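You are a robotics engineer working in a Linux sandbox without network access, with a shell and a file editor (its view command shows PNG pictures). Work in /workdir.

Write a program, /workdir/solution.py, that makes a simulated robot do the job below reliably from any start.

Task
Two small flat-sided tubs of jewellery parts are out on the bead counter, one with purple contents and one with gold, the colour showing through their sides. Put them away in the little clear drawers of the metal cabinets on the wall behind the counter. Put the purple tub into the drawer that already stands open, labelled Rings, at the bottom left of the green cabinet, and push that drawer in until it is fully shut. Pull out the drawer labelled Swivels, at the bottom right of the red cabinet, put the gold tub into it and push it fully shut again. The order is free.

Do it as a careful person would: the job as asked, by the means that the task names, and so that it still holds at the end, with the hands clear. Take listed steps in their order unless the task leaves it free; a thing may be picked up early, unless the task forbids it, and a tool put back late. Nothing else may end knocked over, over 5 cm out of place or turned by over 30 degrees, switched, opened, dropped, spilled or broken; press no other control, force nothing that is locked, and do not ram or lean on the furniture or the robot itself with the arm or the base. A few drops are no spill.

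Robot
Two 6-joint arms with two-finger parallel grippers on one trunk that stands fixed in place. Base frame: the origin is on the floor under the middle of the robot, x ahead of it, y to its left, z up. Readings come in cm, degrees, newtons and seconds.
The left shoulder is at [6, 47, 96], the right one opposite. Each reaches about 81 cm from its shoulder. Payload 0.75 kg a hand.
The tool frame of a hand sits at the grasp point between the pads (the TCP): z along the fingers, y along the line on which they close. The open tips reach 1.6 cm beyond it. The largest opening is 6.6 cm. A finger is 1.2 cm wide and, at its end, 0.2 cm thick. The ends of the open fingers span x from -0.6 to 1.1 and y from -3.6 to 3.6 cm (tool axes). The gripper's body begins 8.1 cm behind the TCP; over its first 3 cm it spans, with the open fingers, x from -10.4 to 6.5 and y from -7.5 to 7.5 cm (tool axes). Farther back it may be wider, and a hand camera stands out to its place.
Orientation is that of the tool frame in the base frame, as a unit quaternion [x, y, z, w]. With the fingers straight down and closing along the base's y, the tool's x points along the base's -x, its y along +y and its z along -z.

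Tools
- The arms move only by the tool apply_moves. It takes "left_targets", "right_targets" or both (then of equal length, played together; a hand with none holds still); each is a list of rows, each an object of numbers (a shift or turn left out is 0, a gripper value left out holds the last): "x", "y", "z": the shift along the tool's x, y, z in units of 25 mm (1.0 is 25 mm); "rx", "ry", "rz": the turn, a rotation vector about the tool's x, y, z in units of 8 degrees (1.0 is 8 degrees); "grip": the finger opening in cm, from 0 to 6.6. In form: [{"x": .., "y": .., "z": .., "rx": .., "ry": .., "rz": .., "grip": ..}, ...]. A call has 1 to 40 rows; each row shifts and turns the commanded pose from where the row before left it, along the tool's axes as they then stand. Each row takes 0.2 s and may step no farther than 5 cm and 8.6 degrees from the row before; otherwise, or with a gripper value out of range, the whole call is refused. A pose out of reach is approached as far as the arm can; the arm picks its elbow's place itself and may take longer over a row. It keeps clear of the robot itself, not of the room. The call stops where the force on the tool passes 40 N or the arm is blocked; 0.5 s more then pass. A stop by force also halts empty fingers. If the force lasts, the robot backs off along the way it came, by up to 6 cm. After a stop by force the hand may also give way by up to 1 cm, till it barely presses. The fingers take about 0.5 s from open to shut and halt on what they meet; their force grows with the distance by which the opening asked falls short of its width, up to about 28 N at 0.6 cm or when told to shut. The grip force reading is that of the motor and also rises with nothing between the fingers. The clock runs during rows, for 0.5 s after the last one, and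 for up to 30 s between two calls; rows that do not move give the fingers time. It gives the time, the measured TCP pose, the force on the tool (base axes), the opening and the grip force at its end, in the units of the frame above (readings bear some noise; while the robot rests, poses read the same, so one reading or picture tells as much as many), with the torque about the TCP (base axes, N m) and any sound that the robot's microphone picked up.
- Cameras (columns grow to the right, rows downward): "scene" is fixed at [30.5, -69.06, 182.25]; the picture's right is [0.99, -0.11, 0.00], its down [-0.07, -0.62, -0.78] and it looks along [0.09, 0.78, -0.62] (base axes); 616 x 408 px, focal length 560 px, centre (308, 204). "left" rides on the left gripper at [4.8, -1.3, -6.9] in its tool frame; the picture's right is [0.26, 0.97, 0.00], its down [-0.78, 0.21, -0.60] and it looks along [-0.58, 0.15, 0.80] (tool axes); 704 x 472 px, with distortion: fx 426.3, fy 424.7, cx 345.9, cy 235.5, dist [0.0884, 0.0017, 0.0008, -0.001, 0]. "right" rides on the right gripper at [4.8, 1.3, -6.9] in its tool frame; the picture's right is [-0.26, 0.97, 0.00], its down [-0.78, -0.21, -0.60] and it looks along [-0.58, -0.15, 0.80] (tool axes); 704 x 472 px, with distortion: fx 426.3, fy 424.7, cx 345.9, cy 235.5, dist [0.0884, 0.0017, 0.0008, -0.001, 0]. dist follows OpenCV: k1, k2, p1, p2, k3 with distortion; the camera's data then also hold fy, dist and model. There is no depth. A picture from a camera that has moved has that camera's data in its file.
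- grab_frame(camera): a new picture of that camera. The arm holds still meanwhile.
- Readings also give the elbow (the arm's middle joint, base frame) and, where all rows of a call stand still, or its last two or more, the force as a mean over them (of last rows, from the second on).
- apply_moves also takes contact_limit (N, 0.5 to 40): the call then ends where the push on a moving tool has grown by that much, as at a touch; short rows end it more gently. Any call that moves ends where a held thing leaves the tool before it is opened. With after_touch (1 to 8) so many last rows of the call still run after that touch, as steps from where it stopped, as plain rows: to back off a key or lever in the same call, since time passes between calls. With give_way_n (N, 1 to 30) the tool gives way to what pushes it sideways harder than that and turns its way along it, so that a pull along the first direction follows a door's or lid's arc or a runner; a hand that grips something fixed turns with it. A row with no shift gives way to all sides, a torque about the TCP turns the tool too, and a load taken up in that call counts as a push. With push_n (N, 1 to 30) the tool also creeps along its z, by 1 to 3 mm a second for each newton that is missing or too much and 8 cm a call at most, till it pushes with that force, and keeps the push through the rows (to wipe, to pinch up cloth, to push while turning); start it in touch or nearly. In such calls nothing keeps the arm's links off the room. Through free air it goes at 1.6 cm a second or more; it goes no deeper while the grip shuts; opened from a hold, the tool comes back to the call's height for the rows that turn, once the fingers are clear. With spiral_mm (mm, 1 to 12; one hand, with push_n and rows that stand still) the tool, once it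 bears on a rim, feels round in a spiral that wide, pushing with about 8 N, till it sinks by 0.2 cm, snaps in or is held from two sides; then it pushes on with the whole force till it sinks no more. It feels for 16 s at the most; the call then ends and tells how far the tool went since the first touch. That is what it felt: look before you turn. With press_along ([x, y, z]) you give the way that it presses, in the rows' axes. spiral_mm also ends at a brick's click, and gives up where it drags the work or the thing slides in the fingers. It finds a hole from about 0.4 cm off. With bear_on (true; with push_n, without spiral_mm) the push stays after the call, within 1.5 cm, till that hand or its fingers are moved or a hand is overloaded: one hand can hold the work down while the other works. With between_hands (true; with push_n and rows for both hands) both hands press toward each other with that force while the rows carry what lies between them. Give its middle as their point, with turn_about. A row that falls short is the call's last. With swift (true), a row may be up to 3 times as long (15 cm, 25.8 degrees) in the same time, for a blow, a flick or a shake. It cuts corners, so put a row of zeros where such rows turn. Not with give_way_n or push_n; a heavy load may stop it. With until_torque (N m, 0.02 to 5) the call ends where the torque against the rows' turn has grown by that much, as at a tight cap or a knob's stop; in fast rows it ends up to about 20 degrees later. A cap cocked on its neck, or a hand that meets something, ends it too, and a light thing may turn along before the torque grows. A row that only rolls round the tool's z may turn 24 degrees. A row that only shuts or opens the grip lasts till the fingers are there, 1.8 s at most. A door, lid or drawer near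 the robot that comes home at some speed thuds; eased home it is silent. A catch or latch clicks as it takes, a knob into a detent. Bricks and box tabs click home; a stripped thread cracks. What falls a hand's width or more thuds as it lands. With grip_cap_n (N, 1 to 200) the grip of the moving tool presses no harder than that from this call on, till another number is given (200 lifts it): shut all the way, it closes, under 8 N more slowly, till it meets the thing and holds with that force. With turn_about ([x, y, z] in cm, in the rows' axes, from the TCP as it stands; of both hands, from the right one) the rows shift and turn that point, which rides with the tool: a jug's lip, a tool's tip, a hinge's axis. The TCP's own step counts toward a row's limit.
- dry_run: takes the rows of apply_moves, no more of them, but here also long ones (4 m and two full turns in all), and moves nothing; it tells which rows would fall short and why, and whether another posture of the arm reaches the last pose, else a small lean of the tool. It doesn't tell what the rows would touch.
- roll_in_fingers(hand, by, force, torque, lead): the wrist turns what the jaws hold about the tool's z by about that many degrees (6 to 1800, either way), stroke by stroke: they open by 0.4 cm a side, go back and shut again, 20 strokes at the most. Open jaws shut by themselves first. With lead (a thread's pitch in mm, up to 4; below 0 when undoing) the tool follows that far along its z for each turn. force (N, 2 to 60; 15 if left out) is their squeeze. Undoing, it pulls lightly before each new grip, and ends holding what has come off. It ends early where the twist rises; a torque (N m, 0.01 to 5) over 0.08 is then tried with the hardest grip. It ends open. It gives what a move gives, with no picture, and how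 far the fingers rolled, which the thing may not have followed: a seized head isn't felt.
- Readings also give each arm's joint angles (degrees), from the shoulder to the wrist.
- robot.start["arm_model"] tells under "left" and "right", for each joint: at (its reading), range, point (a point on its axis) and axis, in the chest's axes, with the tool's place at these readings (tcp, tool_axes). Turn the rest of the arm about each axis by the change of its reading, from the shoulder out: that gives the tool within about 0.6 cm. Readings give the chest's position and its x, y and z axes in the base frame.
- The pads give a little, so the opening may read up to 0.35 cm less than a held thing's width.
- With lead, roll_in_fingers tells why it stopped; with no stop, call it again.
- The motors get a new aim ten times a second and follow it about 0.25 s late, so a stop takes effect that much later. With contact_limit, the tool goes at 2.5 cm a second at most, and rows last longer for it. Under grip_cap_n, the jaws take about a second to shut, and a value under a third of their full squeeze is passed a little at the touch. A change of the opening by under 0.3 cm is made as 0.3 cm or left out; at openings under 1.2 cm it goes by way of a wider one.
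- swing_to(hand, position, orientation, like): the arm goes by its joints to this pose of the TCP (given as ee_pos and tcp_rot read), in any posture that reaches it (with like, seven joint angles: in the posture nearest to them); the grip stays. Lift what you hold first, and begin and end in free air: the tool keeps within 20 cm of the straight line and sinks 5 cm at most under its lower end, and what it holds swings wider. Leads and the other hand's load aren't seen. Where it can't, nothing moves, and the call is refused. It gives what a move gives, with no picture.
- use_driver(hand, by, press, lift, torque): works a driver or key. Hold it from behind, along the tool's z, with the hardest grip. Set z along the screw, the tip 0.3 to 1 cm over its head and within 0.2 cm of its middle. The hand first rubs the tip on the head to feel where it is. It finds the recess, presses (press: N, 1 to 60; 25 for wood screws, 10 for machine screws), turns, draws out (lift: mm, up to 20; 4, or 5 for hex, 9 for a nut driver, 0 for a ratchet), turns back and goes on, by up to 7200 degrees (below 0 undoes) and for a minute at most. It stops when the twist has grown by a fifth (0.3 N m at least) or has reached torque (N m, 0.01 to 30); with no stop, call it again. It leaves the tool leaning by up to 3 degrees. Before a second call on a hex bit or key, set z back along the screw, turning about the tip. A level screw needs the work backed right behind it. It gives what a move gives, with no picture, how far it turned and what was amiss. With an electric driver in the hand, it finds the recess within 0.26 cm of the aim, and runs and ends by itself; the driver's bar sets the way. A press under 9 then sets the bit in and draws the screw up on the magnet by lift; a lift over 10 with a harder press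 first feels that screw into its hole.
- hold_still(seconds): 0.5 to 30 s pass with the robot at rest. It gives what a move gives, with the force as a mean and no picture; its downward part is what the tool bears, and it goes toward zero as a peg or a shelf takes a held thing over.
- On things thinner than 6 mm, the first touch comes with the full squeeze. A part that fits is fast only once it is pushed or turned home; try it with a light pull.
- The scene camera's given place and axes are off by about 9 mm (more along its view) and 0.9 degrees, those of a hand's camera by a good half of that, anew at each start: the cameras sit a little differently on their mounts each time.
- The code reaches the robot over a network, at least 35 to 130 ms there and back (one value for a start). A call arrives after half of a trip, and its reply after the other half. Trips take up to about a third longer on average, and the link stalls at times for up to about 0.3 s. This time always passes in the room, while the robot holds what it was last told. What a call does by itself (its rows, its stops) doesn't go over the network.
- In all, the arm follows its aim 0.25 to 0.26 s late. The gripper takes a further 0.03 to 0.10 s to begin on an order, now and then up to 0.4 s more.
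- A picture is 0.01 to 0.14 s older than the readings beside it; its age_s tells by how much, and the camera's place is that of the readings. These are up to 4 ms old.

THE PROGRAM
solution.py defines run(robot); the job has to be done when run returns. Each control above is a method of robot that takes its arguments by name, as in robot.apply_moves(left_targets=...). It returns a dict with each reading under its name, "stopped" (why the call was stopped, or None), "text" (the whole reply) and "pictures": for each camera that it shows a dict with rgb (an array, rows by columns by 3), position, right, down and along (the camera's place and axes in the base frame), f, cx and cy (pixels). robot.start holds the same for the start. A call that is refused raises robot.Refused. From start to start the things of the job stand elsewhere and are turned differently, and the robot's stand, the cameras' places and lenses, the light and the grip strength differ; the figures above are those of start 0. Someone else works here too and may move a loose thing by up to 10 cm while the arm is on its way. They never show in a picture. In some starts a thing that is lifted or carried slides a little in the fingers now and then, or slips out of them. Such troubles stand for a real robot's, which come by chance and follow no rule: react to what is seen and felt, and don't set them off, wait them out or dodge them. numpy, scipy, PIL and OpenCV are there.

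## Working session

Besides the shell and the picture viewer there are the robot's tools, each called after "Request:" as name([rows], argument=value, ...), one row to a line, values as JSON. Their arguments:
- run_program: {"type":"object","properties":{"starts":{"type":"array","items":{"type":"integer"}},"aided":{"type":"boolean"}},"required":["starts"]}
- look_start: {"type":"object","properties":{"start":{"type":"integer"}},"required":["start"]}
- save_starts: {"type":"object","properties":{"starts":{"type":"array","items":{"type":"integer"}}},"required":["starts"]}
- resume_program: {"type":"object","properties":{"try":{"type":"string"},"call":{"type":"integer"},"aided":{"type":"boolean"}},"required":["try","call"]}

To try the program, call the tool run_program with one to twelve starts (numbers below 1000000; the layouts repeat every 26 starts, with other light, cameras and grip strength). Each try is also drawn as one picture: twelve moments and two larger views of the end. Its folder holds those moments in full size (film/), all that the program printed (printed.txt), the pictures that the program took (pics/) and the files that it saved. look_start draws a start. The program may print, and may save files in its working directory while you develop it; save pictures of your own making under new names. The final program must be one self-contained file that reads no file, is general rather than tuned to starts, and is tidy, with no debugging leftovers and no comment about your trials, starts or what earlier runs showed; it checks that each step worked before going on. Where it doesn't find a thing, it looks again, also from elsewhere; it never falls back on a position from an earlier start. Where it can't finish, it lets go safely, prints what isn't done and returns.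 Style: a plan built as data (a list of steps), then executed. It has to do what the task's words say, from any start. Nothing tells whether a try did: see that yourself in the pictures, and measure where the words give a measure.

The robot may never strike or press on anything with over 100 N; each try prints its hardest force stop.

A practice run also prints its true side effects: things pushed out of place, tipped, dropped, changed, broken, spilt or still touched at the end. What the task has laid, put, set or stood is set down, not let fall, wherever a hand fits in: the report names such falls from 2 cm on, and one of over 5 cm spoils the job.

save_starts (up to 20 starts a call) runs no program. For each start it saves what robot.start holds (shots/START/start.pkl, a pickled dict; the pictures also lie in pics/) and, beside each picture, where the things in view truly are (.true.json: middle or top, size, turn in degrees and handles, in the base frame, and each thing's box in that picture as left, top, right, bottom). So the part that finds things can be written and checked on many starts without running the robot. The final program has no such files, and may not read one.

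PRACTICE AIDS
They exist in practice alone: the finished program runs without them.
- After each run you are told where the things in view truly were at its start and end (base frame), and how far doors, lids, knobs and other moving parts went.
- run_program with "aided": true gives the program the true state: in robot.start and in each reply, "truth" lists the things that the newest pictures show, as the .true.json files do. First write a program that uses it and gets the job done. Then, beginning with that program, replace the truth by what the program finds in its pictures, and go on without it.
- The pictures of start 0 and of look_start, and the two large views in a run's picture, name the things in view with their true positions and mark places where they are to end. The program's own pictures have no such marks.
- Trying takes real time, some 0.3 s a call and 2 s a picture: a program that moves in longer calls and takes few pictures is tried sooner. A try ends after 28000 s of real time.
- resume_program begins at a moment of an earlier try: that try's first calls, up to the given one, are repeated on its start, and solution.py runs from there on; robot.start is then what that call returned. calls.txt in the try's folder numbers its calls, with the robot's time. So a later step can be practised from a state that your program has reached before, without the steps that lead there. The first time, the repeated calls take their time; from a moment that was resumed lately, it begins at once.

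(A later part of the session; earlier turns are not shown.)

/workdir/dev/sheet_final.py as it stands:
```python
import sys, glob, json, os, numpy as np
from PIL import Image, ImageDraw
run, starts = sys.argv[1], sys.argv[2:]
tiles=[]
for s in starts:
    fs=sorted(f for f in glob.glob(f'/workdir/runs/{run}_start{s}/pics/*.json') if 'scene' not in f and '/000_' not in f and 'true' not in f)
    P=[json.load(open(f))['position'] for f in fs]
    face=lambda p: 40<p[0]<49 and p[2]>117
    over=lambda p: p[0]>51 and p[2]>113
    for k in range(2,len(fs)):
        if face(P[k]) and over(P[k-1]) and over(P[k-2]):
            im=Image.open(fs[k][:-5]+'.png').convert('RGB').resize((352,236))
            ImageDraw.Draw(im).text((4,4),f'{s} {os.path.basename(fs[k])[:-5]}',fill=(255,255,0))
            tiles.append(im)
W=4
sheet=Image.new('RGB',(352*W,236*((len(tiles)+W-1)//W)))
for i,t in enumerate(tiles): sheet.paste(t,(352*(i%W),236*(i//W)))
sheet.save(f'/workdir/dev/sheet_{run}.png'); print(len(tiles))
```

Request:
run_program(starts=[61803,141421,173205,223606,244948,264575,316227,331662,360555,374165,412310,435889])

```text
start 61803: the program ran to its end; ended at 201 s after 103 calls; force stops 1, the hardest at 40 N; side effects: none; picture: runs/044_start61803/film.png
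truly, at the start (base frame, cm): rings tub middle [32.5, -21.7, 87.4], turned 173.0 degrees; rings compartment top [59.6, -22.8, 98.8], turned -90.0 degrees; rings drawer middle [61.4, -22.8, 100.4], slid to 11.5 (shut 0.0, open 11.5); swivels drawer middle [72.9, -8.8, 100.4], slid to 0.0 (shut 0.0, open 11.5); swivels tub middle [28.0, -12.3, 87.4], turned -165.0 degrees; spare jar cap middle [38.0, 51.0, 94.1], turned -90.0 degrees; glass gravel jar cap middle [38.0, 63.0, 94.1], turned -90.0 degrees; spare jar middle [38.0, 51.0, 90.2], turned -90.0 degrees; glass gravel jar middle [38.0, 63.0, 90.2], turned -90.0 degrees; sequin bowl middle [41.6, 33.0, 88.8], turned 0.0 degrees; measuring jug middle [51.5, 65.0, 93.2], turned 0.0 degrees; bead jar cap middle [38.0, 75.0, 94.1], turned -90.0 degrees; kettle lid middle [41.1, -53.5, 107.5], turned to -0.0 degrees (shut 0.0, open 82.0); bead jar middle [38.0, 75.0, 90.2], turned -90.0 degrees; sequin spoon middle [39.6, 19.0, 86.7], turned 0.0 degrees; tiles drawer middle [72.9, 46.2, 113.6], slid to -0.0 (shut 0.0, open 11.5)
truly, at the end (base frame, cm): rings tub middle [70.9, -22.8, 100.3], turned -90.0 degrees; rings compartment top [71.1, -22.8, 98.8], turned -90.0 degrees; rings drawer middle [72.9, -22.8, 100.4], slid to -0.0 (shut 0.0, open 11.5); swivels drawer middle [72.9, -8.8, 100.4], slid to -0.0 (shut 0.0, open 11.5); swivels tub middle [70.8, -8.8, 100.3], turned -88.0 degrees; kettle lid middle [41.1, -53.5, 107.5], turned to -0.0 degrees (shut 0.0, open 82.0); spare jar cap middle [38.0, 51.0, 94.1], turned -90.0 degrees; glass gravel jar cap middle [38.0, 63.0, 94.1], turned -90.0 degrees; spare jar middle [38.0, 51.0, 90.2], turned -90.0 degrees; kettle middle [41.0, -56.3, 97.4], turned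 -90.0 degrees; glass gravel jar middle [38.0, 63.0, 90.2], turned -90.0 degrees; sequin bowl middle [41.6, 33.0, 88.8], turned 0.0 degrees; kettle base middle [41.0, -53.2, 87.1], turned -90.0 degrees; measuring jug middle [51.5, 65.0, 93.2], turned 0.0 degrees; bead jar cap middle [38.0, 75.0, 94.1], turned -90.0 degrees; flowers tub middle [70.1, -47.4, 120.1], turned -90.0 degrees
truly, parts that move: rings drawer slides from 0 (shut) to 115 (open) mm: 115 at the start, -0 to 115 on the way, -0 at the end; swivels drawer slides from 0 (shut) to 115 (open) mm: 0 at the start, 0 to 115 on the way, -0 at the end; kettle lid turns from 0 (shut) to 82 (open) degrees: -0 at the start, -0 to -0 on the way, -0 at the end; tiles drawer slides from 0 (shut) to 115 (open) mm: -0 at the start, -0 to -0 on the way, -0 at the end; snow drawer slides from 0 (shut) to 115 (open) mm: -0 at the start, -0 to -0 on the way, -0 at the end; wax drawer slides from 0 (shut) to 115 (open) mm: 0 at the start, 0 to 0 on the way, 0 at the end; crowns drawer slides from 0 (shut) to 115 (open) mm: 0 at the start, 0 to 0 on the way, 0 at the end; suns drawer slides from 0 (shut) to 115 (open) mm: 0 at the start, 0 to 0 on the way, 0 at the end
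Both tubs are put away and both drawers are shut.

start 141421: the program ran to its end; ended at 263 s after 110 calls; force stops 1, the hardest at 40 N; side effects: none; picture: runs/044_start141421/film.png
truly, at the start (base frame, cm): rings tub middle [29.3, -17.9, 87.4], turned 151.0 degrees; rings compartment top [59.6, -22.8, 98.8], turned -90.0 degrees; rings drawer middle [61.4, -22.8, 100.4], slid to 11.5 (shut 0.0, open 11.5); swivels drawer middle [72.9, -8.8, 100.4], slid to 0.0 (shut 0.0, open 11.5); swivels tub middle [27.8, -2.7, 87.4], turned -169.0 degrees; spare jar cap middle [38.0, 51.0, 94.1], turned -90.0 degrees; glass gravel jar cap middle [38.0, 63.0, 94.1], turned -90.0 degrees; spare jar middle [38.0, 51.0, 90.2], turned -90.0 degrees; sequin bowl middle [38.0, 38.4, 88.8], turned 0.0 degrees; glass gravel jar middle [38.0, 63.0, 90.2], turned -90.0 degrees; measuring jug middle [51.5, 65.0, 93.2], turned 0.0 degrees; bead jar cap middle [38.0, 75.0, 94.1], turned -90.0 degrees; kettle lid middle [41.1, -53.5, 107.5], turned to -0.0 degrees (shut 0.0, open 82.0); sequin spoon middle [36.0, 24.4, 86.7], turned 0.0 degrees; bead jar middle [38.0, 75.0, 90.2], turned -90.0 degrees; tiles tub middle [70.1, 46.2, 113.5], turned -91.0 degrees
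truly, at the end (base frame, cm): rings tub middle [70.5, -22.9, 100.3], turned -86.0 degrees; rings compartment top [71.1, -22.8, 98.8], turned -90.0 degrees; rings drawer middle [72.9, -22.8, 100.4], slid to -0.0 (shut 0.0, open 11.5); swivels drawer middle [72.9, -8.8, 100.4], slid to -0.0 (shut 0.0, open 11.5); swivels tub middle [70.8, -8.5, 100.3], turned 97.0 degrees; kettle lid middle [41.1, -53.5, 107.5], turned to -0.0 degrees (shut 0.0, open 82.0); spare jar cap middle [38.0, 51.0, 94.1], turned -90.0 degrees; glass gravel jar cap middle [38.0, 63.0, 94.1], turned -90.0 degrees; spare jar middle [38.0, 51.0, 90.2], turned -90.0 degrees; kettle middle [41.0, -56.3, 97.4], turned -90.0 degrees; sequin bowl middle [38.0, 38.4, 88.8], turned 0.0 degrees; glass gravel jar middle [38.0, 63.0, 90.2], turned -90.0 degrees; kettle base middle [41.0, -53.2, 87.1], turned -90.0 degrees; measuring jug middle [51.5, 65.0, 93.2], turned 0.0 degrees; bead jar cap middle [38.0, 75.0, 94.1], turned -90.0 degrees; flowers tub middle [70.1, -47.4, 120.1], turned -90.0 degrees
truly, parts that move: rings drawer slides from 0 (shut) to 115 (open) mm: 115 at the start, -0 to 115 on the way, -0 at the end; swivels drawer slides from 0 (shut) to 115 (open) mm: 0 at the start, 0 to 115 on the way, -0 at the end; kettle lid turns from 0 (shut) to 82 (open) degrees: -0 at the start, -0 to -0 on the way, -0 at the end; tacks drawer slides from 0 (shut) to 115 (open) mm: 0 at the start, 0 to 0 on the way, 0 at the end; cubes drawer slides from 0 (shut) to 115 (open) mm: 0 at the start, 0 to 0 on the way, 0 at the end; suckers drawer slides from 0 (shut) to 115 (open) mm: 0 at the start, 0 to 0 on the way, 0 at the end; crowns drawer slides from 0 (shut) to 115 (open) mm: 0 at the start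, 0 to 0 on the way, 0 at the end; squeakers drawer slides from 0 (shut) to 115 (open) mm: 0 at the start, 0 to 0 on the way, 0 at the end
Both tubs are put away and both drawers are shut.

start 173205: the program ran to its end; ended at 191 s after 106 calls; force stops 1, the hardest at 40 N; side effects: none; picture: runs/044_start173205/film.png
truly, at the start (base frame, cm): rings tub middle [29.8, -8.7, 87.4], turned 92.0 degrees; rings compartment top [59.6, -2.8, 98.8], turned -90.0 degrees; rings drawer middle [61.4, -2.8, 100.4], slid to 11.5 (shut 0.0, open 11.5); swivels drawer middle [72.9, 11.2, 100.4], slid to 0.0 (shut 0.0, open 11.5); swivels tub middle [39.9, 3.2, 87.4], turned 154.0 degrees; kettle lid middle [41.1, -33.5, 107.5], turned to -0.0 degrees (shut 0.0, open 82.0); kettle middle [41.0, -36.3, 97.4], turned -90.0 degrees; kettle switch middle [31.3, -38.7, 89.8], turned to 0.0 degrees (shut 0.0, open 14.0); sequin bowl middle [47.3, 53.0, 88.8], turned 0.0 degrees; spare jar cap middle [38.0, 71.0, 94.1], turned -90.0 degrees; kettle base middle [41.0, -33.2, 87.1], turned -90.0 degrees; sequin spoon middle [45.3, 39.0, 86.7], turned 0.0 degrees; portion cup middle [45.3, 29.0, 89.3], turned 0.0 degrees; spare jar middle [38.0, 71.0, 90.2], turned -90.0 degrees; portion cup middle [45.3, 20.0, 89.3], turned 0.0 degrees; chains tub middle [70.1, 35.8, 113.5], turned -92.0 degrees
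truly, at the end (base frame, cm): rings tub middle [71.2, -2.8, 100.3], turned 100.0 degrees; rings drawer middle [72.9, -2.8, 100.4], slid to -0.0 (shut 0.0, open 11.5); swivels drawer middle [72.9, 11.2, 100.4], slid to -0.0 (shut 0.0, open 11.5); swivels tub middle [70.4, 11.0, 100.3], turned 96.0 degrees; swivels compartment top [71.1, 11.2, 98.8], turned -90.0 degrees; kettle lid middle [41.1, -33.5, 107.5], turned to -0.0 degrees (shut 0.0, open 82.0); kettle middle [41.0, -36.3, 97.4], turned -90.0 degrees; kettle switch middle [31.3, -38.7, 89.8], turned to 0.0 degrees (shut 0.0, open 14.0); spare jar cap middle [38.0, 71.0, 94.1], turned -90.0 degrees; sequin bowl middle [47.3, 53.0, 88.8], turned 0.0 degrees; kettle base middle [41.0, -33.2, 87.1], turned -90.0 degrees; tacks tub middle [70.1, 44.0, 126.7], turned -92.0 degrees; sequin spoon middle [45.3, 39.0, 86.7], turned 0.0 degrees; portion cup middle [45.3, 29.0, 89.3], turned 0.0 degrees; tubes tub middle [70.1, 35.8, 120.1], turned -91.0 degrees; staples tub middle [70.1, 35.8, 126.7], turned -93.0 degrees
truly, parts that move: rings drawer slides from 0 (shut) to 115 (open) mm: 115 at the start, -0 to 115 on the way, -0 at the end; swivels drawer slides from 0 (shut) to 115 (open) mm: 0 at the start, 0 to 113.3 on the way, -0 at the end; kettle lid turns from 0 (shut) to 82 (open) degrees: -0 at the start, -0 to -0 on the way, -0 at the end; kettle switch turns from 0 (shut) to 14 (open) degrees: 0 at the start, 0 to 0 on the way, 0 at the end; snow drawer slides from 0 (shut) to 115 (open) mm: -0 at the start, -0 to -0 on the way, -0 at the end; wax drawer slides from 0 (shut) to 115 (open) mm: 0 at the start, 0 to 0 on the way, 0 at the end; crowns drawer slides from 0 (shut) to 115 (open) mm: 0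 at the start, 0 to 0 on the way, 0 at the end; suns drawer slides from 0 (shut) to 115 (open) mm: 0 at the start, 0 to 0 on the way, 0 at the end
Both tubs are put away and both drawers are shut.

start 223606: the program ran to its end; ended at 193 s after 99 calls; force stops 0; side effects: none; picture: runs/044_start223606/film.png
truly, at the start (base frame, cm): rings tub middle [34.3, -35.3, 87.4], turned -162.0 degrees; rings compartment top [59.6, -32.8, 98.8], turned -90.0 degrees; rings drawer middle [61.4, -32.8, 100.4], slid to 11.5 (shut 0.0, open 11.5); swivels drawer middle [72.9, -18.8, 100.4], slid to 0.0 (shut 0.0, open 11.5); swivels tub middle [30.1, -19.5, 87.4], turned -180.0 degrees; spare jar cap middle [38.0, 41.0, 94.1], turned -90.0 degrees; glass gravel jar cap middle [38.0, 53.0, 94.1], turned -90.0 degrees; spare jar middle [38.0, 41.0, 90.2], turned -90.0 degrees; glass gravel jar middle [38.0, 53.0, 90.2], turned -90.0 degrees; bead jar cap middle [38.0, 65.0, 94.1], turned -90.0 degrees; measuring jug middle [51.5, 55.0, 93.2], turned 0.0 degrees; bead jar middle [38.0, 65.0, 90.2], turned -90.0 degrees; sequin bowl middle [38.0, 27.1, 88.8], turned 0.0 degrees; kettle lid middle [41.1, -63.5, 107.5], turned to -0.0 degrees (shut 0.0, open 82.0); suckers tub middle [70.1, -32.8, 126.7], turned -95.0 degrees; portion cup middle [36.0, -5.9, 89.3], turned 0.0 degrees
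truly, at the end (base frame, cm): rings tub middle [70.4, -32.7, 100.3], turned -93.0 degrees; rings drawer middle [72.9, -32.8, 100.4], slid to -0.0 (shut 0.0, open 11.5); swivels drawer middle [72.9, -18.8, 100.4], slid to -0.0 (shut 0.0, open 11.5); swivels tub middle [70.4, -18.7, 100.3], turned -85.0 degrees; kettle lid middle [41.1, -63.5, 107.5], turned to -0.0 degrees (shut 0.0, open 82.0); glass gravel jar cap middle [38.0, 53.0, 94.1], turned -90.0 degrees; spare jar cap middle [38.0, 41.0, 94.1], turned -90.0 degrees; glass gravel jar middle [38.0, 53.0, 90.2], turned -90.0 degrees; spare jar middle [38.0, 41.0, 90.2], turned -90.0 degrees; bead jar cap middle [38.0, 65.0, 94.1], turned -90.0 degrees; measuring jug middle [51.5, 55.0, 93.2], turned 0.0 degrees; bead jar middle [38.0, 65.0, 90.2], turned -90.0 degrees; kettle middle [41.0, -66.3, 97.4], turned -90.0 degrees; sequin bowl middle [38.0, 27.1, 88.8], turned 0.0 degrees; boats tub middle [70.1, -49.2, 120.1], turned -92.0 degrees; fish tub middle [70.1, -41.0, 120.1], turned -89.0 degrees
truly, parts that move: rings drawer slides from 0 (shut) to 115 (open) mm: 115 at the start, -0 to 115 on the way, -0 at the end; swivels drawer slides from 0 (shut) to 115 (open) mm: 0 at the start, 0 to 115 on the way, -0 at the end; kettle lid turns from 0 (shut) to 82 (open) degrees: -0 at the start, -0 to -0 on the way, -0 at the end; snow drawer slides from 0 (shut) to 115 (open) mm: -0 at the start, -0 to -0 on the way, -0 at the end; wax drawer slides from 0 (shut) to 115 (open) mm: 0 at the start, 0 to 0 on the way, 0 at the end; suns drawer slides from 0 (shut) to 115 (open) mm: 0 at the start, 0 to 0 on the way, 0 at the end; crowns drawer slides from 0 (shut) to 115 (open) mm: 0 at the start, 0 to 0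 on the way, 0 at the end; labels drawer slides from 0 (shut) to 115 (open) mm: 0 at the start, 0 to 0 on the way, 0 at the end
Both tubs are put away and both drawers are shut.

start 244948: the program ran to its end; ended at 189 s after 99 calls; force stops 1, the hardest at 40 N; side effects: none; picture: runs/044_start244948/film.png
truly, at the start (base frame, cm): rings tub middle [33.2, -26.3, 87.4], turned -34.0 degrees; rings compartment top [59.6, -22.8, 98.8], turned -90.0 degrees; rings drawer middle [61.4, -22.8, 100.4], slid to 11.5 (shut 0.0, open 11.5); swivels drawer middle [72.9, -8.8, 100.4], slid to 0.0 (shut 0.0, open 11.5); swivels tub middle [36.2, -2.6, 87.4], turned -26.0 degrees; kettle lid middle [41.1, -53.5, 107.5], turned to -0.0 degrees (shut 0.0, open 82.0); spare jar cap middle [38.0, 51.0, 94.1], turned -90.0 degrees; kettle middle [41.0, -56.3, 97.4], turned -90.0 degrees; glass gravel jar cap middle [38.0, 63.0, 94.1], turned -90.0 degrees; spare jar middle [38.0, 51.0, 90.2], turned -90.0 degrees; kettle switch middle [31.3, -58.7, 89.8], turned to 0.0 degrees (shut 0.0, open 14.0); kettle base middle [41.0, -53.2, 87.1], turned -90.0 degrees; glass gravel jar middle [38.0, 63.0, 90.2], turned -90.0 degrees; measuring jug middle [51.5, 65.0, 93.2], turned 0.0 degrees; bead jar cap middle [38.0, 75.0, 94.1], turned -90.0 degrees; sequin bowl middle [49.9, 33.0, 88.8], turned 0.0 degrees
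truly, at the end (base frame, cm): rings tub middle [70.7, -22.8, 100.3], turned 87.0 degrees; rings drawer middle [72.9, -22.8, 100.4], slid to -0.0 (shut 0.0, open 11.5); swivels drawer middle [72.9, -8.8, 100.4], slid to -0.0 (shut 0.0, open 11.5); spare jar cap middle [38.0, 51.0, 94.1], turned -90.0 degrees; glass gravel jar cap middle [38.0, 63.0, 94.1], turned -90.0 degrees; spare jar middle [38.0, 51.0, 90.2], turned -90.0 degrees; kettle middle [41.0, -56.3, 97.4], turned -90.0 degrees; glass gravel jar middle [38.0, 63.0, 90.2], turned -90.0 degrees; measuring jug middle [51.5, 65.0, 93.2], turned 0.0 degrees; bead jar cap middle [38.0, 75.0, 94.1], turned -90.0 degrees; sequin bowl middle [49.9, 33.0, 88.8], turned 0.0 degrees; bead jar middle [38.0, 75.0, 90.2], turned -90.0 degrees; boats drawer middle [72.9, -39.2, 120.2], slid to 0.0 (shut 0.0, open 11.5); noses drawer middle [72.9, -39.2, 126.8], slid to 0.0 (shut 0.0, open 11.5); clouds drawer middle [72.9, -39.2, 113.6], slid to -0.0 (shut 0.0, open 11.5); ear wires tub middle [70.1, 46.2, 100.3], turned -93.0 degrees
truly, parts that move: rings drawer slides from 0 (shut) to 115 (open) mm: 115 at the start, -0 to 115 on the way, -0 at the end; swivels drawer slides from 0 (shut) to 115 (open) mm: 0 at the start, 0 to 115 on the way, -0 at the end; kettle lid turns from 0 (shut) to 82 (open) degrees: -0 at the start, -0 to -0 on the way, -0 at the end; kettle switch turns from 0 (shut) to 14 (open) degrees: 0 at the start, 0 to 0 on the way, 0 at the end; snow drawer slides from 0 (shut) to 115 (open) mm: -0 at the start, -0 to -0 on the way, -0 at the end; wax drawer slides from 0 (shut) to 115 (open) mm: 0 at the start, 0 to 0 on the way, 0 at the end; crowns drawer slides from 0 (shut) to 115 (open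) mm: 0 at the start, 0 to 0 on the way, 0 at the end; suns drawer slides from 0 (shut) to 115 (open) mm: 0 at the start, 0 to 0 on the way, 0 at the end
Both tubs are put away and both drawers are shut.

start 264575: the program ran to its end; ended at 273 s after 135 calls; force stops 1, the hardest at 40 N; side effects: none; picture: runs/044_start264575/film.png
truly, at the start (base frame, cm): rings tub middle [30.8, -4.5, 87.4], turned -76.0 degrees; rings drawer middle [61.4, -2.8, 100.4], slid to 11.5 (shut 0.0, open 11.5); swivels drawer middle [72.9, 11.2, 100.4], slid to 0.0 (shut 0.0, open 11.5); swivels tub middle [36.1, 17.6, 87.4], turned -88.0 degrees; kettle lid middle [41.1, -33.5, 107.5], turned to -0.0 degrees (shut 0.0, open 82.0); kettle middle [41.0, -36.3, 97.4], turned -90.0 degrees; kettle switch middle [31.3, -38.7, 89.8], turned to 0.0 degrees (shut 0.0, open 14.0); spare jar cap middle [38.0, 71.0, 94.1], turned -90.0 degrees; sequin bowl middle [48.2, 53.0, 88.8], turned 0.0 degrees; kettle base middle [41.0, -33.2, 87.1], turned -90.0 degrees; sequin spoon middle [46.2, 39.0, 86.7], turned 0.0 degrees; portion cup middle [46.2, 29.0, 89.3], turned 0.0 degrees; spare jar middle [38.0, 71.0, 90.2], turned -90.0 degrees; seals tub middle [70.1, -43.8, 113.5], turned -87.0 degrees; lockets tub middle [70.1, 44.0, 113.5], turned -88.0 degrees; cameos tub middle [70.1, 52.2, 113.5], turned -89.0 degrees
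truly, at the end (base frame, cm): rings tub middle [70.4, -2.7, 100.3], turned -79.0 degrees; rings compartment top [71.1, -2.8, 98.8], turned -90.0 degrees; rings drawer middle [72.9, -2.8, 100.4], slid to -0.0 (shut 0.0, open 11.5); swivels drawer middle [72.9, 11.2, 100.4], slid to -0.0 (shut 0.0, open 11.5); swivels tub middle [70.9, 11.2, 100.3], turned -89.0 degrees; swivels compartment top [71.1, 11.2, 98.8], turned -90.0 degrees; kettle lid middle [41.1, -33.5, 107.5], turned to -0.0 degrees (shut 0.0, open 82.0); kettle middle [41.0, -36.3, 97.4], turned -90.0 degrees; kettle switch middle [31.3, -38.7, 89.8], turned to 0.0 degrees (shut 0.0, open 14.0); sequin bowl middle [48.2, 53.0, 88.8], turned 0.0 degrees; kettle base middle [41.0, -33.2, 87.1], turned -90.0 degrees; fins tub middle [70.1, -43.8, 126.7], turned -92.0 degrees; moons tub middle [70.1, 52.2, 120.1], turned -93.0 degrees; seals tub middle [70.1, -43.8, 113.5], turned -87.0 degrees; tacks tub middle [70.1, 44.0, 126.7], turned -92.0 degrees; washers tub middle [70.1, 52.2, 126.7], turned -91.0 degrees
truly, parts that move: rings drawer slides from 0 (shut) to 115 (open) mm: 115 at the start, -0 to 115 on the way, -0 at the end; swivels drawer slides from 0 (shut) to 115 (open) mm: 0 at the start, 0 to 115 on the way, -0 at the end; kettle lid turns from 0 (shut) to 82 (open) degrees: -0 at the start, -0 to -0 on the way, -0 at the end; kettle switch turns from 0 (shut) to 14 (open) degrees: 0 at the start, 0 to 0 on the way, 0 at the end; snow drawer slides from 0 (shut) to 115 (open) mm: -0 at the start, -0 to -0 on the way, -0 at the end; wax drawer slides from 0 (shut) to 115 (open) mm: 0 at the start, 0 to 0 on the way, 0 at the end; crowns drawer slides from 0 (shut) to 115 (open) mm: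 0 at the start, 0 to 0 on the way, 0 at the end; suns drawer slides from 0 (shut) to 115 (open) mm: 0 at the start, 0 to 0 on the way, 0 at the end
Trying to put the gold tub into the Swivels drawer: the tub slipped out of the fingers.
Both tubs are put away and both drawers are shut.

start 316227: the program ran to its end; ended at 236 s after 122 calls; force stops 0; side effects: none; picture: runs/044_start316227/film.png
truly, at the start (base frame, cm): rings tub middle [30.9, 16.0, 87.4], turned -180.0 degrees; rings compartment top [59.6, 12.2, 98.8], turned -90.0 degrees; rings drawer middle [61.4, 12.2, 100.4], slid to 11.5 (shut 0.0, open 11.5); swivels drawer middle [72.9, 26.2, 100.4], slid to 0.0 (shut 0.0, open 11.5); swivels tub middle [30.6, 26.3, 87.4], turned 116.0 degrees; kettle lid middle [41.1, -18.5, 107.5], turned to -0.0 degrees (shut 0.0, open 82.0); kettle middle [41.0, -21.3, 97.4], turned -90.0 degrees; portion cup middle [36.0, 40.6, 89.3], turned 0.0 degrees; kettle base middle [41.0, -18.2, 87.1], turned -90.0 degrees; portion cup middle [36.0, 49.6, 89.3], turned 0.0 degrees; coins tub middle [70.1, -28.8, 106.9], turned -92.0 degrees
truly, at the end (base frame, cm): rings tub middle [71.2, 12.2, 100.3], turned 89.0 degrees; rings drawer middle [72.9, 12.2, 100.4], slid to -0.0 (shut 0.0, open 11.5); swivels drawer middle [72.9, 26.2, 100.4], slid to -0.0 (shut 0.0, open 11.5); swivels tub middle [70.4, 26.1, 100.3], turned 96.0 degrees; swivels compartment top [71.1, 26.2, 98.8], turned -90.0 degrees; kettle lid middle [41.1, -18.5, 107.5], turned to -0.0 degrees (shut 0.0, open 82.0); portion cup middle [36.0, 40.6, 89.3], turned 0.0 degrees; kettle switch middle [31.3, -23.7, 89.8], turned to 0.0 degrees (shut 0.0, open 14.0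); kettle middle [41.0, -21.3, 97.4], turned -90.0 degrees; hinges tub middle [70.1, 50.8, 133.3], turned -89.0 degrees; knobs tub middle [70.1, 42.6, 133.3], turned -92.0 degrees; tacks tub middle [70.1, 59.0, 126.7], turned -92.0 degrees; tubes drawer middle [72.9, 50.8, 120.2], slid to -0.0 (shut 0.0, open 11.5); discs drawer middle [72.9, 42.6, 120.2], slid to 0.0 (shut 0.0, open 11.5); staples drawer middle [72.9, 50.8, 126.8], slid to 0.0 (shut 0.0, open 11.5); nibs drawer middle [72.9, 42.6, 126.8], slid to 0.0 (shut 0.0, open 11.5)
truly, parts that move: rings drawer slides from 0 (shut) to 115 (open) mm: 115 at the start, -0 to 115 on the way, -0 at the end; swivels drawer slides from 0 (shut) to 115 (open) mm: 0 at the start, 0 to 115 on the way, -0 at the end; kettle lid turns from 0 (shut) to 82 (open) degrees: -0 at the start, -0 to -0 on the way, -0 at the end; snow drawer slides from 0 (shut) to 115 (open) mm: -0 at the start, -0 to -0 on the way, -0 at the end; wax drawer slides from 0 (shut) to 115 (open) mm: 0 at the start, 0 to 0 on the way, 0 at the end; crowns drawer slides from 0 (shut) to 115 (open) mm: 0 at the start, 0 to 0 on the way, 0 at the end; suns drawer slides from 0 (shut) to 115 (open) mm: 0 at the start, 0 to 0 on the way, 0 at the end; labels drawer slides from 0 (shut) to 115 (open) mm: 0 at the start, 0 to 0 on the way, 0 at the end
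Trying to put the purple tub into the Rings drawer: the tub slipped out of the fingers.
Both tubs are put away and both drawers are shut.

start 331662: the program ran to its end; ended at 221 s after 103 calls; force stops 0; side effects: none; picture: runs/044_start331662/film.png
truly, at the start (base frame, cm): rings tub middle [34.3, -35.3, 87.4], turned -162.0 degrees; rings compartment top [59.6, -32.8, 98.8], turned -90.0 degrees; rings drawer middle [61.4, -32.8, 100.4], slid to 11.5 (shut 0.0, open 11.5); swivels drawer middle [72.9, -18.8, 100.4], slid to 0.0 (shut 0.0, open 11.5); swivels tub middle [30.1, -19.5, 87.4], turned -180.0 degrees; spare jar cap middle [38.0, 41.0, 94.1], turned -90.0 degrees; glass gravel jar cap middle [38.0, 53.0, 94.1], turned -90.0 degrees; spare jar middle [38.0, 41.0, 90.2], turned -90.0 degrees; glass gravel jar middle [38.0, 53.0, 90.2], turned -90.0 degrees; bead jar cap middle [38.0, 65.0, 94.1], turned -90.0 degrees; measuring jug middle [51.5, 55.0, 93.2], turned 0.0 degrees; bead jar middle [38.0, 65.0, 90.2], turned -90.0 degrees; sequin bowl middle [38.0, 27.1, 88.8], turned 0.0 degrees; kettle lid middle [41.1, -63.5, 107.5], turned to -0.0 degrees (shut 0.0, open 82.0); crimps tub middle [70.1, 44.4, 100.3], turned -90.0 degrees; spacers tub middle [70.1, 52.6, 100.3], turned -93.0 degrees
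truly, at the end (base frame, cm): rings tub middle [71.2, -32.7, 100.3], turned -90.0 degrees; rings drawer middle [72.9, -32.8, 100.4], slid to -0.0 (shut 0.0, open 11.5); swivels drawer middle [72.9, -18.8, 100.4], slid to -0.0 (shut 0.0, open 11.5); swivels tub middle [71.0, -18.9, 100.3], turned -94.0 degrees; swivels compartment top [71.1, -18.8, 98.8], turned -90.0 degrees; spare jar cap middle [38.0, 41.0, 94.1], turned -90.0 degrees; glass gravel jar cap middle [38.0, 53.0, 94.1], turned -90.0 degrees; spare jar middle [38.0, 41.0, 90.2], turned -90.0 degrees; glass gravel jar middle [38.0, 53.0, 90.2], turned -90.0 degrees; measuring jug middle [51.5, 55.0, 93.2], turned 0.0 degrees; sequin bowl middle [38.0, 27.1, 88.8], turned 0.0 degrees; suns drawer middle [72.9, -41.0, 113.6], slid to 0.0 (shut 0.0, open 11.5); bows tub middle [70.1, 44.4, 106.9], turned -88.0 degrees; tiles tub middle [70.1, 36.2, 113.5], turned -91.0 degrees; leaves tub middle [70.1, 36.2, 106.9], turned -86.0 degrees; snow drawer middle [72.9, -32.8, 113.6], slid to -0.0 (shut 0.0, open 11.5)
truly, parts that move: rings drawer slides from 0 (shut) to 115 (open) mm: 115 at the start, -0 to 115 on the way, -0 at the end; swivels drawer slides from 0 (shut) to 115 (open) mm: 0 at the start, 0 to 115 on the way, -0 at the end; kettle lid turns from 0 (shut) to 82 (open) degrees: -0 at the start, -0 to -0 on the way, -0 at the end; dots drawer slides from 0 (shut) to 115 (open) mm: 0 at the start, 0 to 0 on the way, 0 at the end; flakes drawer slides from 0 (shut) to 115 (open) mm: 0 at the start, 0 to 0 on the way, 0 at the end; leaves drawer slides from 0 (shut) to 115 (open) mm: -0 at the start, -0 to -0 on the way, -0 at the end; spools drawer slides from 0 (shut) to 115 (open) mm: -0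 at the start, -0 to -0 on the way, -0 at the end; spangles drawer slides from 0 (shut) to 115 (open) mm: 0 at the start, 0 to 0 on the way, 0 at the end
Both tubs are put away and both drawers are shut.

start 360555: the program ran to its end; ended at 218 s after 112 calls; force stops 0; side effects: none; picture: runs/044_start360555/film.png
truly, at the start (base frame, cm): rings tub middle [32.8, -4.5, 87.4], turned 135.0 degrees; rings compartment top [59.6, -2.8, 98.8], turned -90.0 degrees; rings drawer middle [61.4, -2.8, 100.4], slid to 11.5 (shut 0.0, open 11.5); swivels drawer middle [72.9, 11.2, 100.4], slid to 0.0 (shut 0.0, open 11.5); swivels tub middle [40.9, 6.3, 87.4], turned 153.0 degrees; kettle lid middle [41.1, -33.5, 107.5], turned to -0.0 degrees (shut 0.0, open 82.0); kettle middle [41.0, -36.3, 97.4], turned -90.0 degrees; kettle switch middle [31.3, -38.7, 89.8], turned to 0.0 degrees (shut 0.0, open 14.0); sequin bowl middle [45.8, 53.0, 88.8], turned 0.0 degrees; spare jar cap middle [38.0, 71.0, 94.1], turned -90.0 degrees; kettle base middle [41.0, -33.2, 87.1], turned -90.0 degrees; sequin spoon middle [43.8, 39.0, 86.7], turned 0.0 degrees; portion cup middle [43.8, 29.0, 89.3], turned 0.0 degrees; spare jar middle [38.0, 71.0, 90.2], turned -90.0 degrees; seals tub middle [70.1, -43.8, 113.5], turned -87.0 degrees; portion cup middle [43.8, 20.0, 89.3], turned 0.0 degrees
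truly, at the end (base frame, cm): rings tub middle [70.8, -2.4, 100.3], turned 95.0 degrees; rings compartment top [71.1, -2.8, 98.8], turned -90.0 degrees; rings drawer middle [72.9, -2.8, 100.4], slid to -0.0 (shut 0.0, open 11.5); swivels drawer middle [72.9, 11.2, 100.4], slid to -0.0 (shut 0.0, open 11.5); swivels tub middle [70.7, 10.9, 100.3], turned -96.0 degrees; kettle lid middle [41.1, -33.5, 107.5], turned to -0.0 degrees (shut 0.0, open 82.0); kettle middle [41.0, -36.3, 97.4], turned -90.0 degrees; kettle switch middle [31.3, -38.7, 89.8], turned to 0.0 degrees (shut 0.0, open 14.0); sequin bowl middle [45.8, 53.0, 88.8], turned 0.0 degrees; kettle base middle [41.0, -33.2, 87.1], turned -90.0 degrees; sequin spoon middle [43.8, 39.0, 86.7], turned 0.0 degrees; fins tub middle [70.1, -43.8, 126.7], turned -92.0 degrees; portion cup middle [43.8, 29.0, 89.3], turned 0.0 degrees; seals tub middle [70.1, -43.8, 113.5], turned -87.0 degrees; staples tub middle [70.1, 35.8, 126.7], turned -93.0 degrees; berries tub middle [70.1, -35.6, 120.1], turned -87.0 degrees
truly, parts that move: rings drawer slides from 0 (shut) to 115 (open) mm: 115 at the start, -0 to 115 on the way, -0 at the end; swivels drawer slides from 0 (shut) to 115 (open) mm: 0 at the start, 0 to 115 on the way, -0 at the end; kettle lid turns from 0 (shut) to 82 (open) degrees: -0 at the start, -0 to -0 on the way, -0 at the end; kettle switch turns from 0 (shut) to 14 (open) degrees: 0 at the start, 0 to 0 on the way, 0 at the end; snow drawer slides from 0 (shut) to 115 (open) mm: -0 at the start, -0 to -0 on the way, -0 at the end; wax drawer slides from 0 (shut) to 115 (open) mm: 0 at the start, 0 to 0 on the way, 0 at the end; suns drawer slides from 0 (shut) to 115 (open) mm: 0 at the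 start, 0 to 0 on the way, 0 at the end; crowns drawer slides from 0 (shut) to 115 (open) mm: 0 at the start, 0 to 0 on the way, 0 at the end
Both tubs are put away and both drawers are shut.

start 374165: the program ran to its end; ended at 218 s after 113 calls; force stops 1, the hardest at 40 N; side effects: none; picture: runs/044_start374165/film.png
truly, at the start (base frame, cm): rings tub middle [30.8, -4.5, 87.4], turned -76.0 degrees; rings compartment top [59.6, -2.8, 98.8], turned -90.0 degrees; rings drawer middle [61.4, -2.8, 100.4], slid to 11.5 (shut 0.0, open 11.5); swivels drawer middle [72.9, 11.2, 100.4], slid to 0.0 (shut 0.0, open 11.5); swivels tub middle [36.1, 17.6, 87.4], turned -88.0 degrees; kettle lid middle [41.1, -33.5, 107.5], turned to -0.0 degrees (shut 0.0, open 82.0); kettle middle [41.0, -36.3, 97.4], turned -90.0 degrees; kettle switch middle [31.3, -38.7, 89.8], turned to 0.0 degrees (shut 0.0, open 14.0); spare jar cap middle [38.0, 71.0, 94.1], turned -90.0 degrees; sequin bowl middle [48.2, 53.0, 88.8], turned 0.0 degrees; kettle base middle [41.0, -33.2, 87.1], turned -90.0 degrees; sequin spoon middle [46.2, 39.0, 86.7], turned 0.0 degrees; portion cup middle [46.2, 29.0, 89.3], turned 0.0 degrees; spare jar middle [38.0, 71.0, 90.2], turned -90.0 degrees; lockets tub middle [70.1, 44.0, 113.5], turned -88.0 degrees; cameos tub middle [70.1, 52.2, 113.5], turned -89.0 degrees
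truly, at the end (base frame, cm): rings tub middle [70.7, -2.6, 100.3], turned -83.0 degrees; rings drawer middle [72.9, -2.8, 100.4], slid to -0.0 (shut 0.0, open 11.5); swivels drawer middle [72.9, 11.2, 100.4], slid to -0.0 (shut 0.0, open 11.5); swivels tub middle [71.0, 10.9, 100.3], turned 87.0 degrees; swivels compartment top [71.1, 11.2, 98.8], turned -90.0 degrees; kettle lid middle [41.1, -33.5, 107.5], turned to -0.0 degrees (shut 0.0, open 82.0); kettle middle [41.0, -36.3, 97.4], turned -90.0 degrees; kettle switch middle [31.3, -38.7, 89.8], turned to 0.0 degrees (shut 0.0, open 14.0); spare jar cap middle [38.0, 71.0, 94.1], turned -90.0 degrees; sequin bowl middle [48.2, 53.0, 88.8], turned 0.0 degrees; kettle base middle [41.0, -33.2, 87.1], turned -90.0 degrees; tacks tub middle [70.1, 44.0, 126.7], turned -92.0 degrees; moons tub middle [70.1, 52.2, 120.1], turned -93.0 degrees; lockets tub middle [70.1, 44.0, 113.5], turned -88.0 degrees; cameos tub middle [70.1, 52.2, 113.5], turned -89.0 degrees; sequin spoon middle [46.2, 39.0, 86.7], turned 0.0 degrees
truly, parts that move: rings drawer slides from 0 (shut) to 115 (open) mm: 115 at the start, -0 to 115 on the way, -0 at the end; swivels drawer slides from 0 (shut) to 115 (open) mm: 0 at the start, 0 to 115 on the way, -0 at the end; kettle lid turns from 0 (shut) to 82 (open) degrees: -0 at the start, -0 to -0 on the way, -0 at the end; kettle switch turns from 0 (shut) to 14 (open) degrees: 0 at the start, 0 to 0 on the way, 0 at the end; snow drawer slides from 0 (shut) to 115 (open) mm: -0 at the start, -0 to -0 on the way, -0 at the end; wax drawer slides from 0 (shut) to 115 (open) mm: 0 at the start, 0 to 0 on the way, 0 at the end; crowns drawer slides from 0 (shut) to 115 (open) mm: 0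 at the start, 0 to 0 on the way, 0 at the end; suns drawer slides from 0 (shut) to 115 (open) mm: 0 at the start, 0 to 0 on the way, 0 at the end
Both tubs are put away and both drawers are shut.

start 412310: the program ran to its end; ended at 214 s after 107 calls; force stops 0; side effects: none; picture: runs/044_start412310/film.png
truly, at the start (base frame, cm): rings tub middle [33.2, -26.3, 87.4], turned -34.0 degrees; rings compartment top [59.6, -22.8, 98.8], turned -90.0 degrees; rings drawer middle [61.4, -22.8, 100.4], slid to 11.5 (shut 0.0, open 11.5); swivels drawer middle [72.9, -8.8, 100.4], slid to 0.0 (shut 0.0, open 11.5); swivels tub middle [36.2, -2.6, 87.4], turned -26.0 degrees; swivels compartment top [71.1, -8.8, 98.8], turned -90.0 degrees; kettle lid middle [41.1, -53.5, 107.5], turned to -0.0 degrees (shut 0.0, open 82.0); spare jar cap middle [38.0, 51.0, 94.1], turned -90.0 degrees; kettle middle [41.0, -56.3, 97.4], turned -90.0 degrees; glass gravel jar cap middle [38.0, 63.0, 94.1], turned -90.0 degrees; spare jar middle [38.0, 51.0, 90.2], turned -90.0 degrees; kettle switch middle [31.3, -58.7, 89.8], turned to 0.0 degrees (shut 0.0, open 14.0); kettle base middle [41.0, -53.2, 87.1], turned -90.0 degrees; glass gravel jar middle [38.0, 63.0, 90.2], turned -90.0 degrees; measuring jug middle [51.5, 65.0, 93.2], turned 0.0 degrees; bead jar cap middle [38.0, 75.0, 94.1], turned -90.0 degrees
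truly, at the end (base frame, cm): rings tub middle [70.8, -22.8, 100.3], turned 88.0 degrees; rings compartment top [71.1, -22.8, 98.8], turned -90.0 degrees; rings drawer middle [72.9, -22.8, 100.4], slid to -0.0 (shut 0.0, open 11.5); swivels drawer middle [72.9, -8.8, 100.4], slid to -0.0 (shut 0.0, open 11.5); swivels tub middle [70.9, -8.5, 100.3], turned 92.0 degrees; swivels compartment top [71.1, -8.8, 98.8], turned -90.0 degrees; kettle lid middle [41.1, -53.5, 107.5], turned to -0.0 degrees (shut 0.0, open 82.0); spare jar cap middle [38.0, 51.0, 94.1], turned -90.0 degrees; glass gravel jar cap middle [38.0, 63.0, 94.1], turned -90.0 degrees; spare jar middle [38.0, 51.0, 90.2], turned -90.0 degrees; kettle middle [41.0, -56.3, 97.4], turned -90.0 degrees; glass gravel jar middle [38.0, 63.0, 90.2], turned -90.0 degrees; measuring jug middle [51.5, 65.0, 93.2], turned 0.0 degrees; bead jar cap middle [38.0, 75.0, 94.1], turned -90.0 degrees; kettle base middle [41.0, -53.2, 87.1], turned -90.0 degrees; sequin bowl middle [49.9, 33.0, 88.8], turned 0.0 degrees
truly, parts that move: rings drawer slides from 0 (shut) to 115 (open) mm: 115 at the start, -0 to 115 on the way, -0 at the end; swivels drawer slides from 0 (shut) to 115 (open) mm: 0 at the start, 0 to 114.1 on the way, -0 at the end; kettle lid turns from 0 (shut) to 82 (open) degrees: -0 at the start, -0 to -0 on the way, -0 at the end; kettle switch turns from 0 (shut) to 14 (open) degrees: 0 at the start, 0 to 0 on the way, 0 at the end; snow drawer slides from 0 (shut) to 115 (open) mm: -0 at the start, -0 to -0 on the way, -0 at the end; wax drawer slides from 0 (shut) to 115 (open) mm: 0 at the start, 0 to 0 on the way, 0 at the end; crowns drawer slides from 0 (shut) to 115 (open) mm: 0 at the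 start, 0 to 0 on the way, 0 at the end; suns drawer slides from 0 (shut) to 115 (open) mm: 0 at the start, 0 to 0 on the way, 0 at the end
Both tubs are put away and both drawers are shut.

start 435889: the program ran to its end; ended at 195 s after 102 calls; force stops 1, the hardest at 40 N; side effects: none; picture: runs/044_start435889/film.png
truly, at the start (base frame, cm): rings tub middle [30.8, -4.5, 87.4], turned -76.0 degrees; rings compartment top [59.6, -2.8, 98.8], turned -90.0 degrees; rings drawer middle [61.4, -2.8, 100.4], slid to 11.5 (shut 0.0, open 11.5); swivels drawer middle [72.9, 11.2, 100.4], slid to 0.0 (shut 0.0, open 11.5); swivels tub middle [36.1, 17.6, 87.4], turned -88.0 degrees; kettle lid middle [41.1, -33.5, 107.5], turned to -0.0 degrees (shut 0.0, open 82.0); kettle middle [41.0, -36.3, 97.4], turned -90.0 degrees; kettle switch middle [31.3, -38.7, 89.8], turned to 0.0 degrees (shut 0.0, open 14.0); spare jar cap middle [38.0, 71.0, 94.1], turned -90.0 degrees; sequin bowl middle [48.2, 53.0, 88.8], turned 0.0 degrees; kettle base middle [41.0, -33.2, 87.1], turned -90.0 degrees; sequin spoon middle [46.2, 39.0, 86.7], turned 0.0 degrees; portion cup middle [46.2, 29.0, 89.3], turned 0.0 degrees; spare jar middle [38.0, 71.0, 90.2], turned -90.0 degrees; portion cup middle [46.2, 20.0, 89.3], turned 0.0 degrees; berries tub middle [70.1, -35.6, 120.1], turned -87.0 degrees
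truly, at the end (base frame, cm): rings tub middle [71.1, -2.2, 100.3], turned -83.0 degrees; rings drawer middle [72.9, -2.8, 100.4], slid to -0.0 (shut 0.0, open 11.5); swivels drawer middle [72.9, 11.2, 100.4], slid to -0.0 (shut 0.0, open 11.5); swivels tub middle [70.8, 11.2, 100.3], turned -86.0 degrees; swivels compartment top [71.1, 11.2, 98.8], turned -90.0 degrees; kettle lid middle [41.1, -33.5, 107.5], turned to -0.0 degrees (shut 0.0, open 82.0); kettle middle [41.0, -36.3, 97.4], turned -90.0 degrees; kettle switch middle [31.3, -38.7, 89.8], turned to 0.0 degrees (shut 0.0, open 14.0); spare jar cap middle [38.0, 71.0, 94.1], turned -90.0 degrees; sequin bowl middle [48.2, 53.0, 88.8], turned 0.0 degrees; kettle base middle [41.0, -33.2, 87.1], turned -90.0 degrees; sequin spoon middle [46.2, 39.0, 86.7], turned 0.0 degrees; portion cup middle [46.2, 29.0, 89.3], turned 0.0 degrees; spare jar middle [38.0, 71.0, 90.2], turned -90.0 degrees; berries tub middle [70.1, -35.6, 120.1], turned -87.0 degrees; cubes drawer middle [72.9, 44.0, 120.2], slid to 0.0 (shut 0.0, open 11.5)
truly, parts that move: rings drawer slides from 0 (shut) to 115 (open) mm: 115 at the start, -0 to 115 on the way, -0 at the end; swivels drawer slides from 0 (shut) to 115 (open) mm: 0 at the start, 0 to 115 on the way, -0 at the end; kettle lid turns from 0 (shut) to 82 (open) degrees: -0 at the start, -0 to -0 on the way, -0 at the end; kettle switch turns from 0 (shut) to 14 (open) degrees: 0 at the start, 0 to 0 on the way, 0 at the end; snow drawer slides from 0 (shut) to 115 (open) mm: -0 at the start, -0 to -0 on the way, -0 at the end; wax drawer slides from 0 (shut) to 115 (open) mm: 0 at the start, 0 to 0 on the way, 0 at the end; crowns drawer slides from 0 (shut) to 115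 (open) mm: 0 at the start, 0 to 0 on the way, 0 at the end; suns drawer slides from 0 (shut) to 115 (open) mm: 0 at the start, 0 to 0 on the way, 0 at the end
Both tubs are put away and both drawers are shut.
```

```bash
cd /workdir; md5sum solution.py; python dev/sheet_final.py 044 244948; ls runs | tail -15; wc -l solution.py
```

```text
cbde2d47957869189b1e12c8469c86fb  solution.py
2
043_start2622
043_start2623
043_start2624
044_start141421
044_start173205
044_start223606
044_start244948
044_start264575
044_start316227
044_start331662
044_start360555
044_start374165
044_start412310
044_start435889
044_start61803
1638 solution.py
```

View /workdir/dev/sheet_044.png

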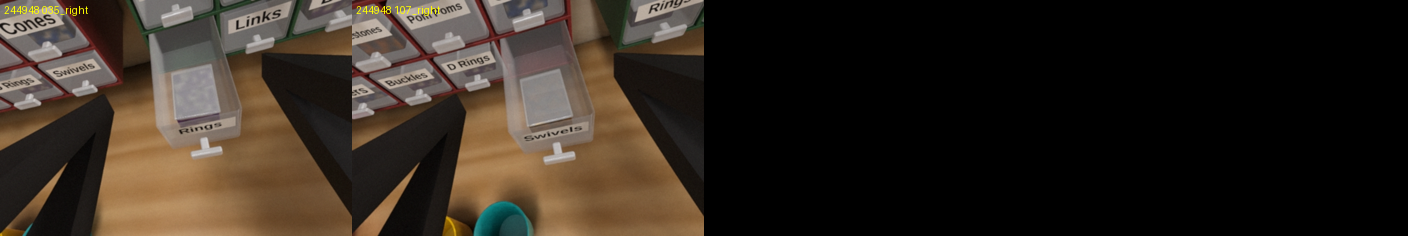

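```bash
cd /workdir; ls runs/044_start244948 runs/044_start244948/pics runs/044_start244948/film; cat runs/044_start244948/printed.txt; cat dev/sheet_final.py
```

```text
runs/044_start244948:
calls.txt
film
film.png
pics
printed.txt
solution.py

runs/044_start244948/film:
00_0s.png
01_15s.png
02_39s.png
03_50s.png
04_67s.png
05_78s.png
06_97s.png
07_111s.png
08_131s.png
09_148s.png
10_179s.png
11_189s.png

runs/044_start244948/pics:
000_left.json
000_left.png
000_right.json
000_right.png
000_scene.json
000_scene.png
001_scene.json
001_scene.png
002_scene.json
002_scene.png
005_right.json
005_right.png
009_right.json
009_right.png
011_right.json
011_right.png
019_right.json
019_right.png
022_right.json
022_right.png
024_right.json
024_right.png
027_right.json
027_right.png
035_right.json
035_right.png
038_right.json
038_right.png
049_right.json
049_right.png
052_right.json
052_right.png
056_right.json
056_right.png
059_right.json
059_right.png
071_right.json
071_right.png
072_scene.json
072_scene.png
074_right.json
074_right.png
078_right.json
078_right.png
082_right.json
082_right.png
091_right.json
091_right.png
093_right.json
093_right.png
097_right.json
097_right.png
099_right.json
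099_right.png
107_right.json
107_right.png
109_right.json
109_right.png
119_right.json
119_right.png
Both tubs are put away and both drawers are shut.
import sys, glob, json, os, numpy as np
from PIL import Image, ImageDraw
run, starts = sys.argv[1], sys.argv[2:]
tiles=[]
for s in starts:
    fs=sorted(f for f in glob.glob(f'/workdir/runs/{run}_start{s}/pics/*.json') if 'scene' not in f and '/000_' not in f and 'true' not in f)
    P=[json.load(open(f))['position'] for f in fs]
    face=lambda p: 40<p[0]<49 and p[2]>117
    over=lambda p: p[0]>51 and p[2]>113
    for k in range(2,len(fs)):
        if face(P[k]) and over(P[k-1]) and over(P[k-2]):
            im=Image.open(fs[k][:-5]+'.png').convert('RGB').resize((352,236))
            ImageDraw.Draw(im).text((4,4),f'{s} {os.path.basename(fs[k])[:-5]}',fill=(255,255,0))
            tiles.append(im)
W=4
sheet=Image.new('RGB',(352*W,236*((len(tiles)+W-1)//W)))
for i,t in enumerate(tiles): sheet.paste(t,(352*(i%W),236*(i//W)))
sheet.save(f'/workdir/dev/sheet_{run}.png'); print(len(tiles))
```

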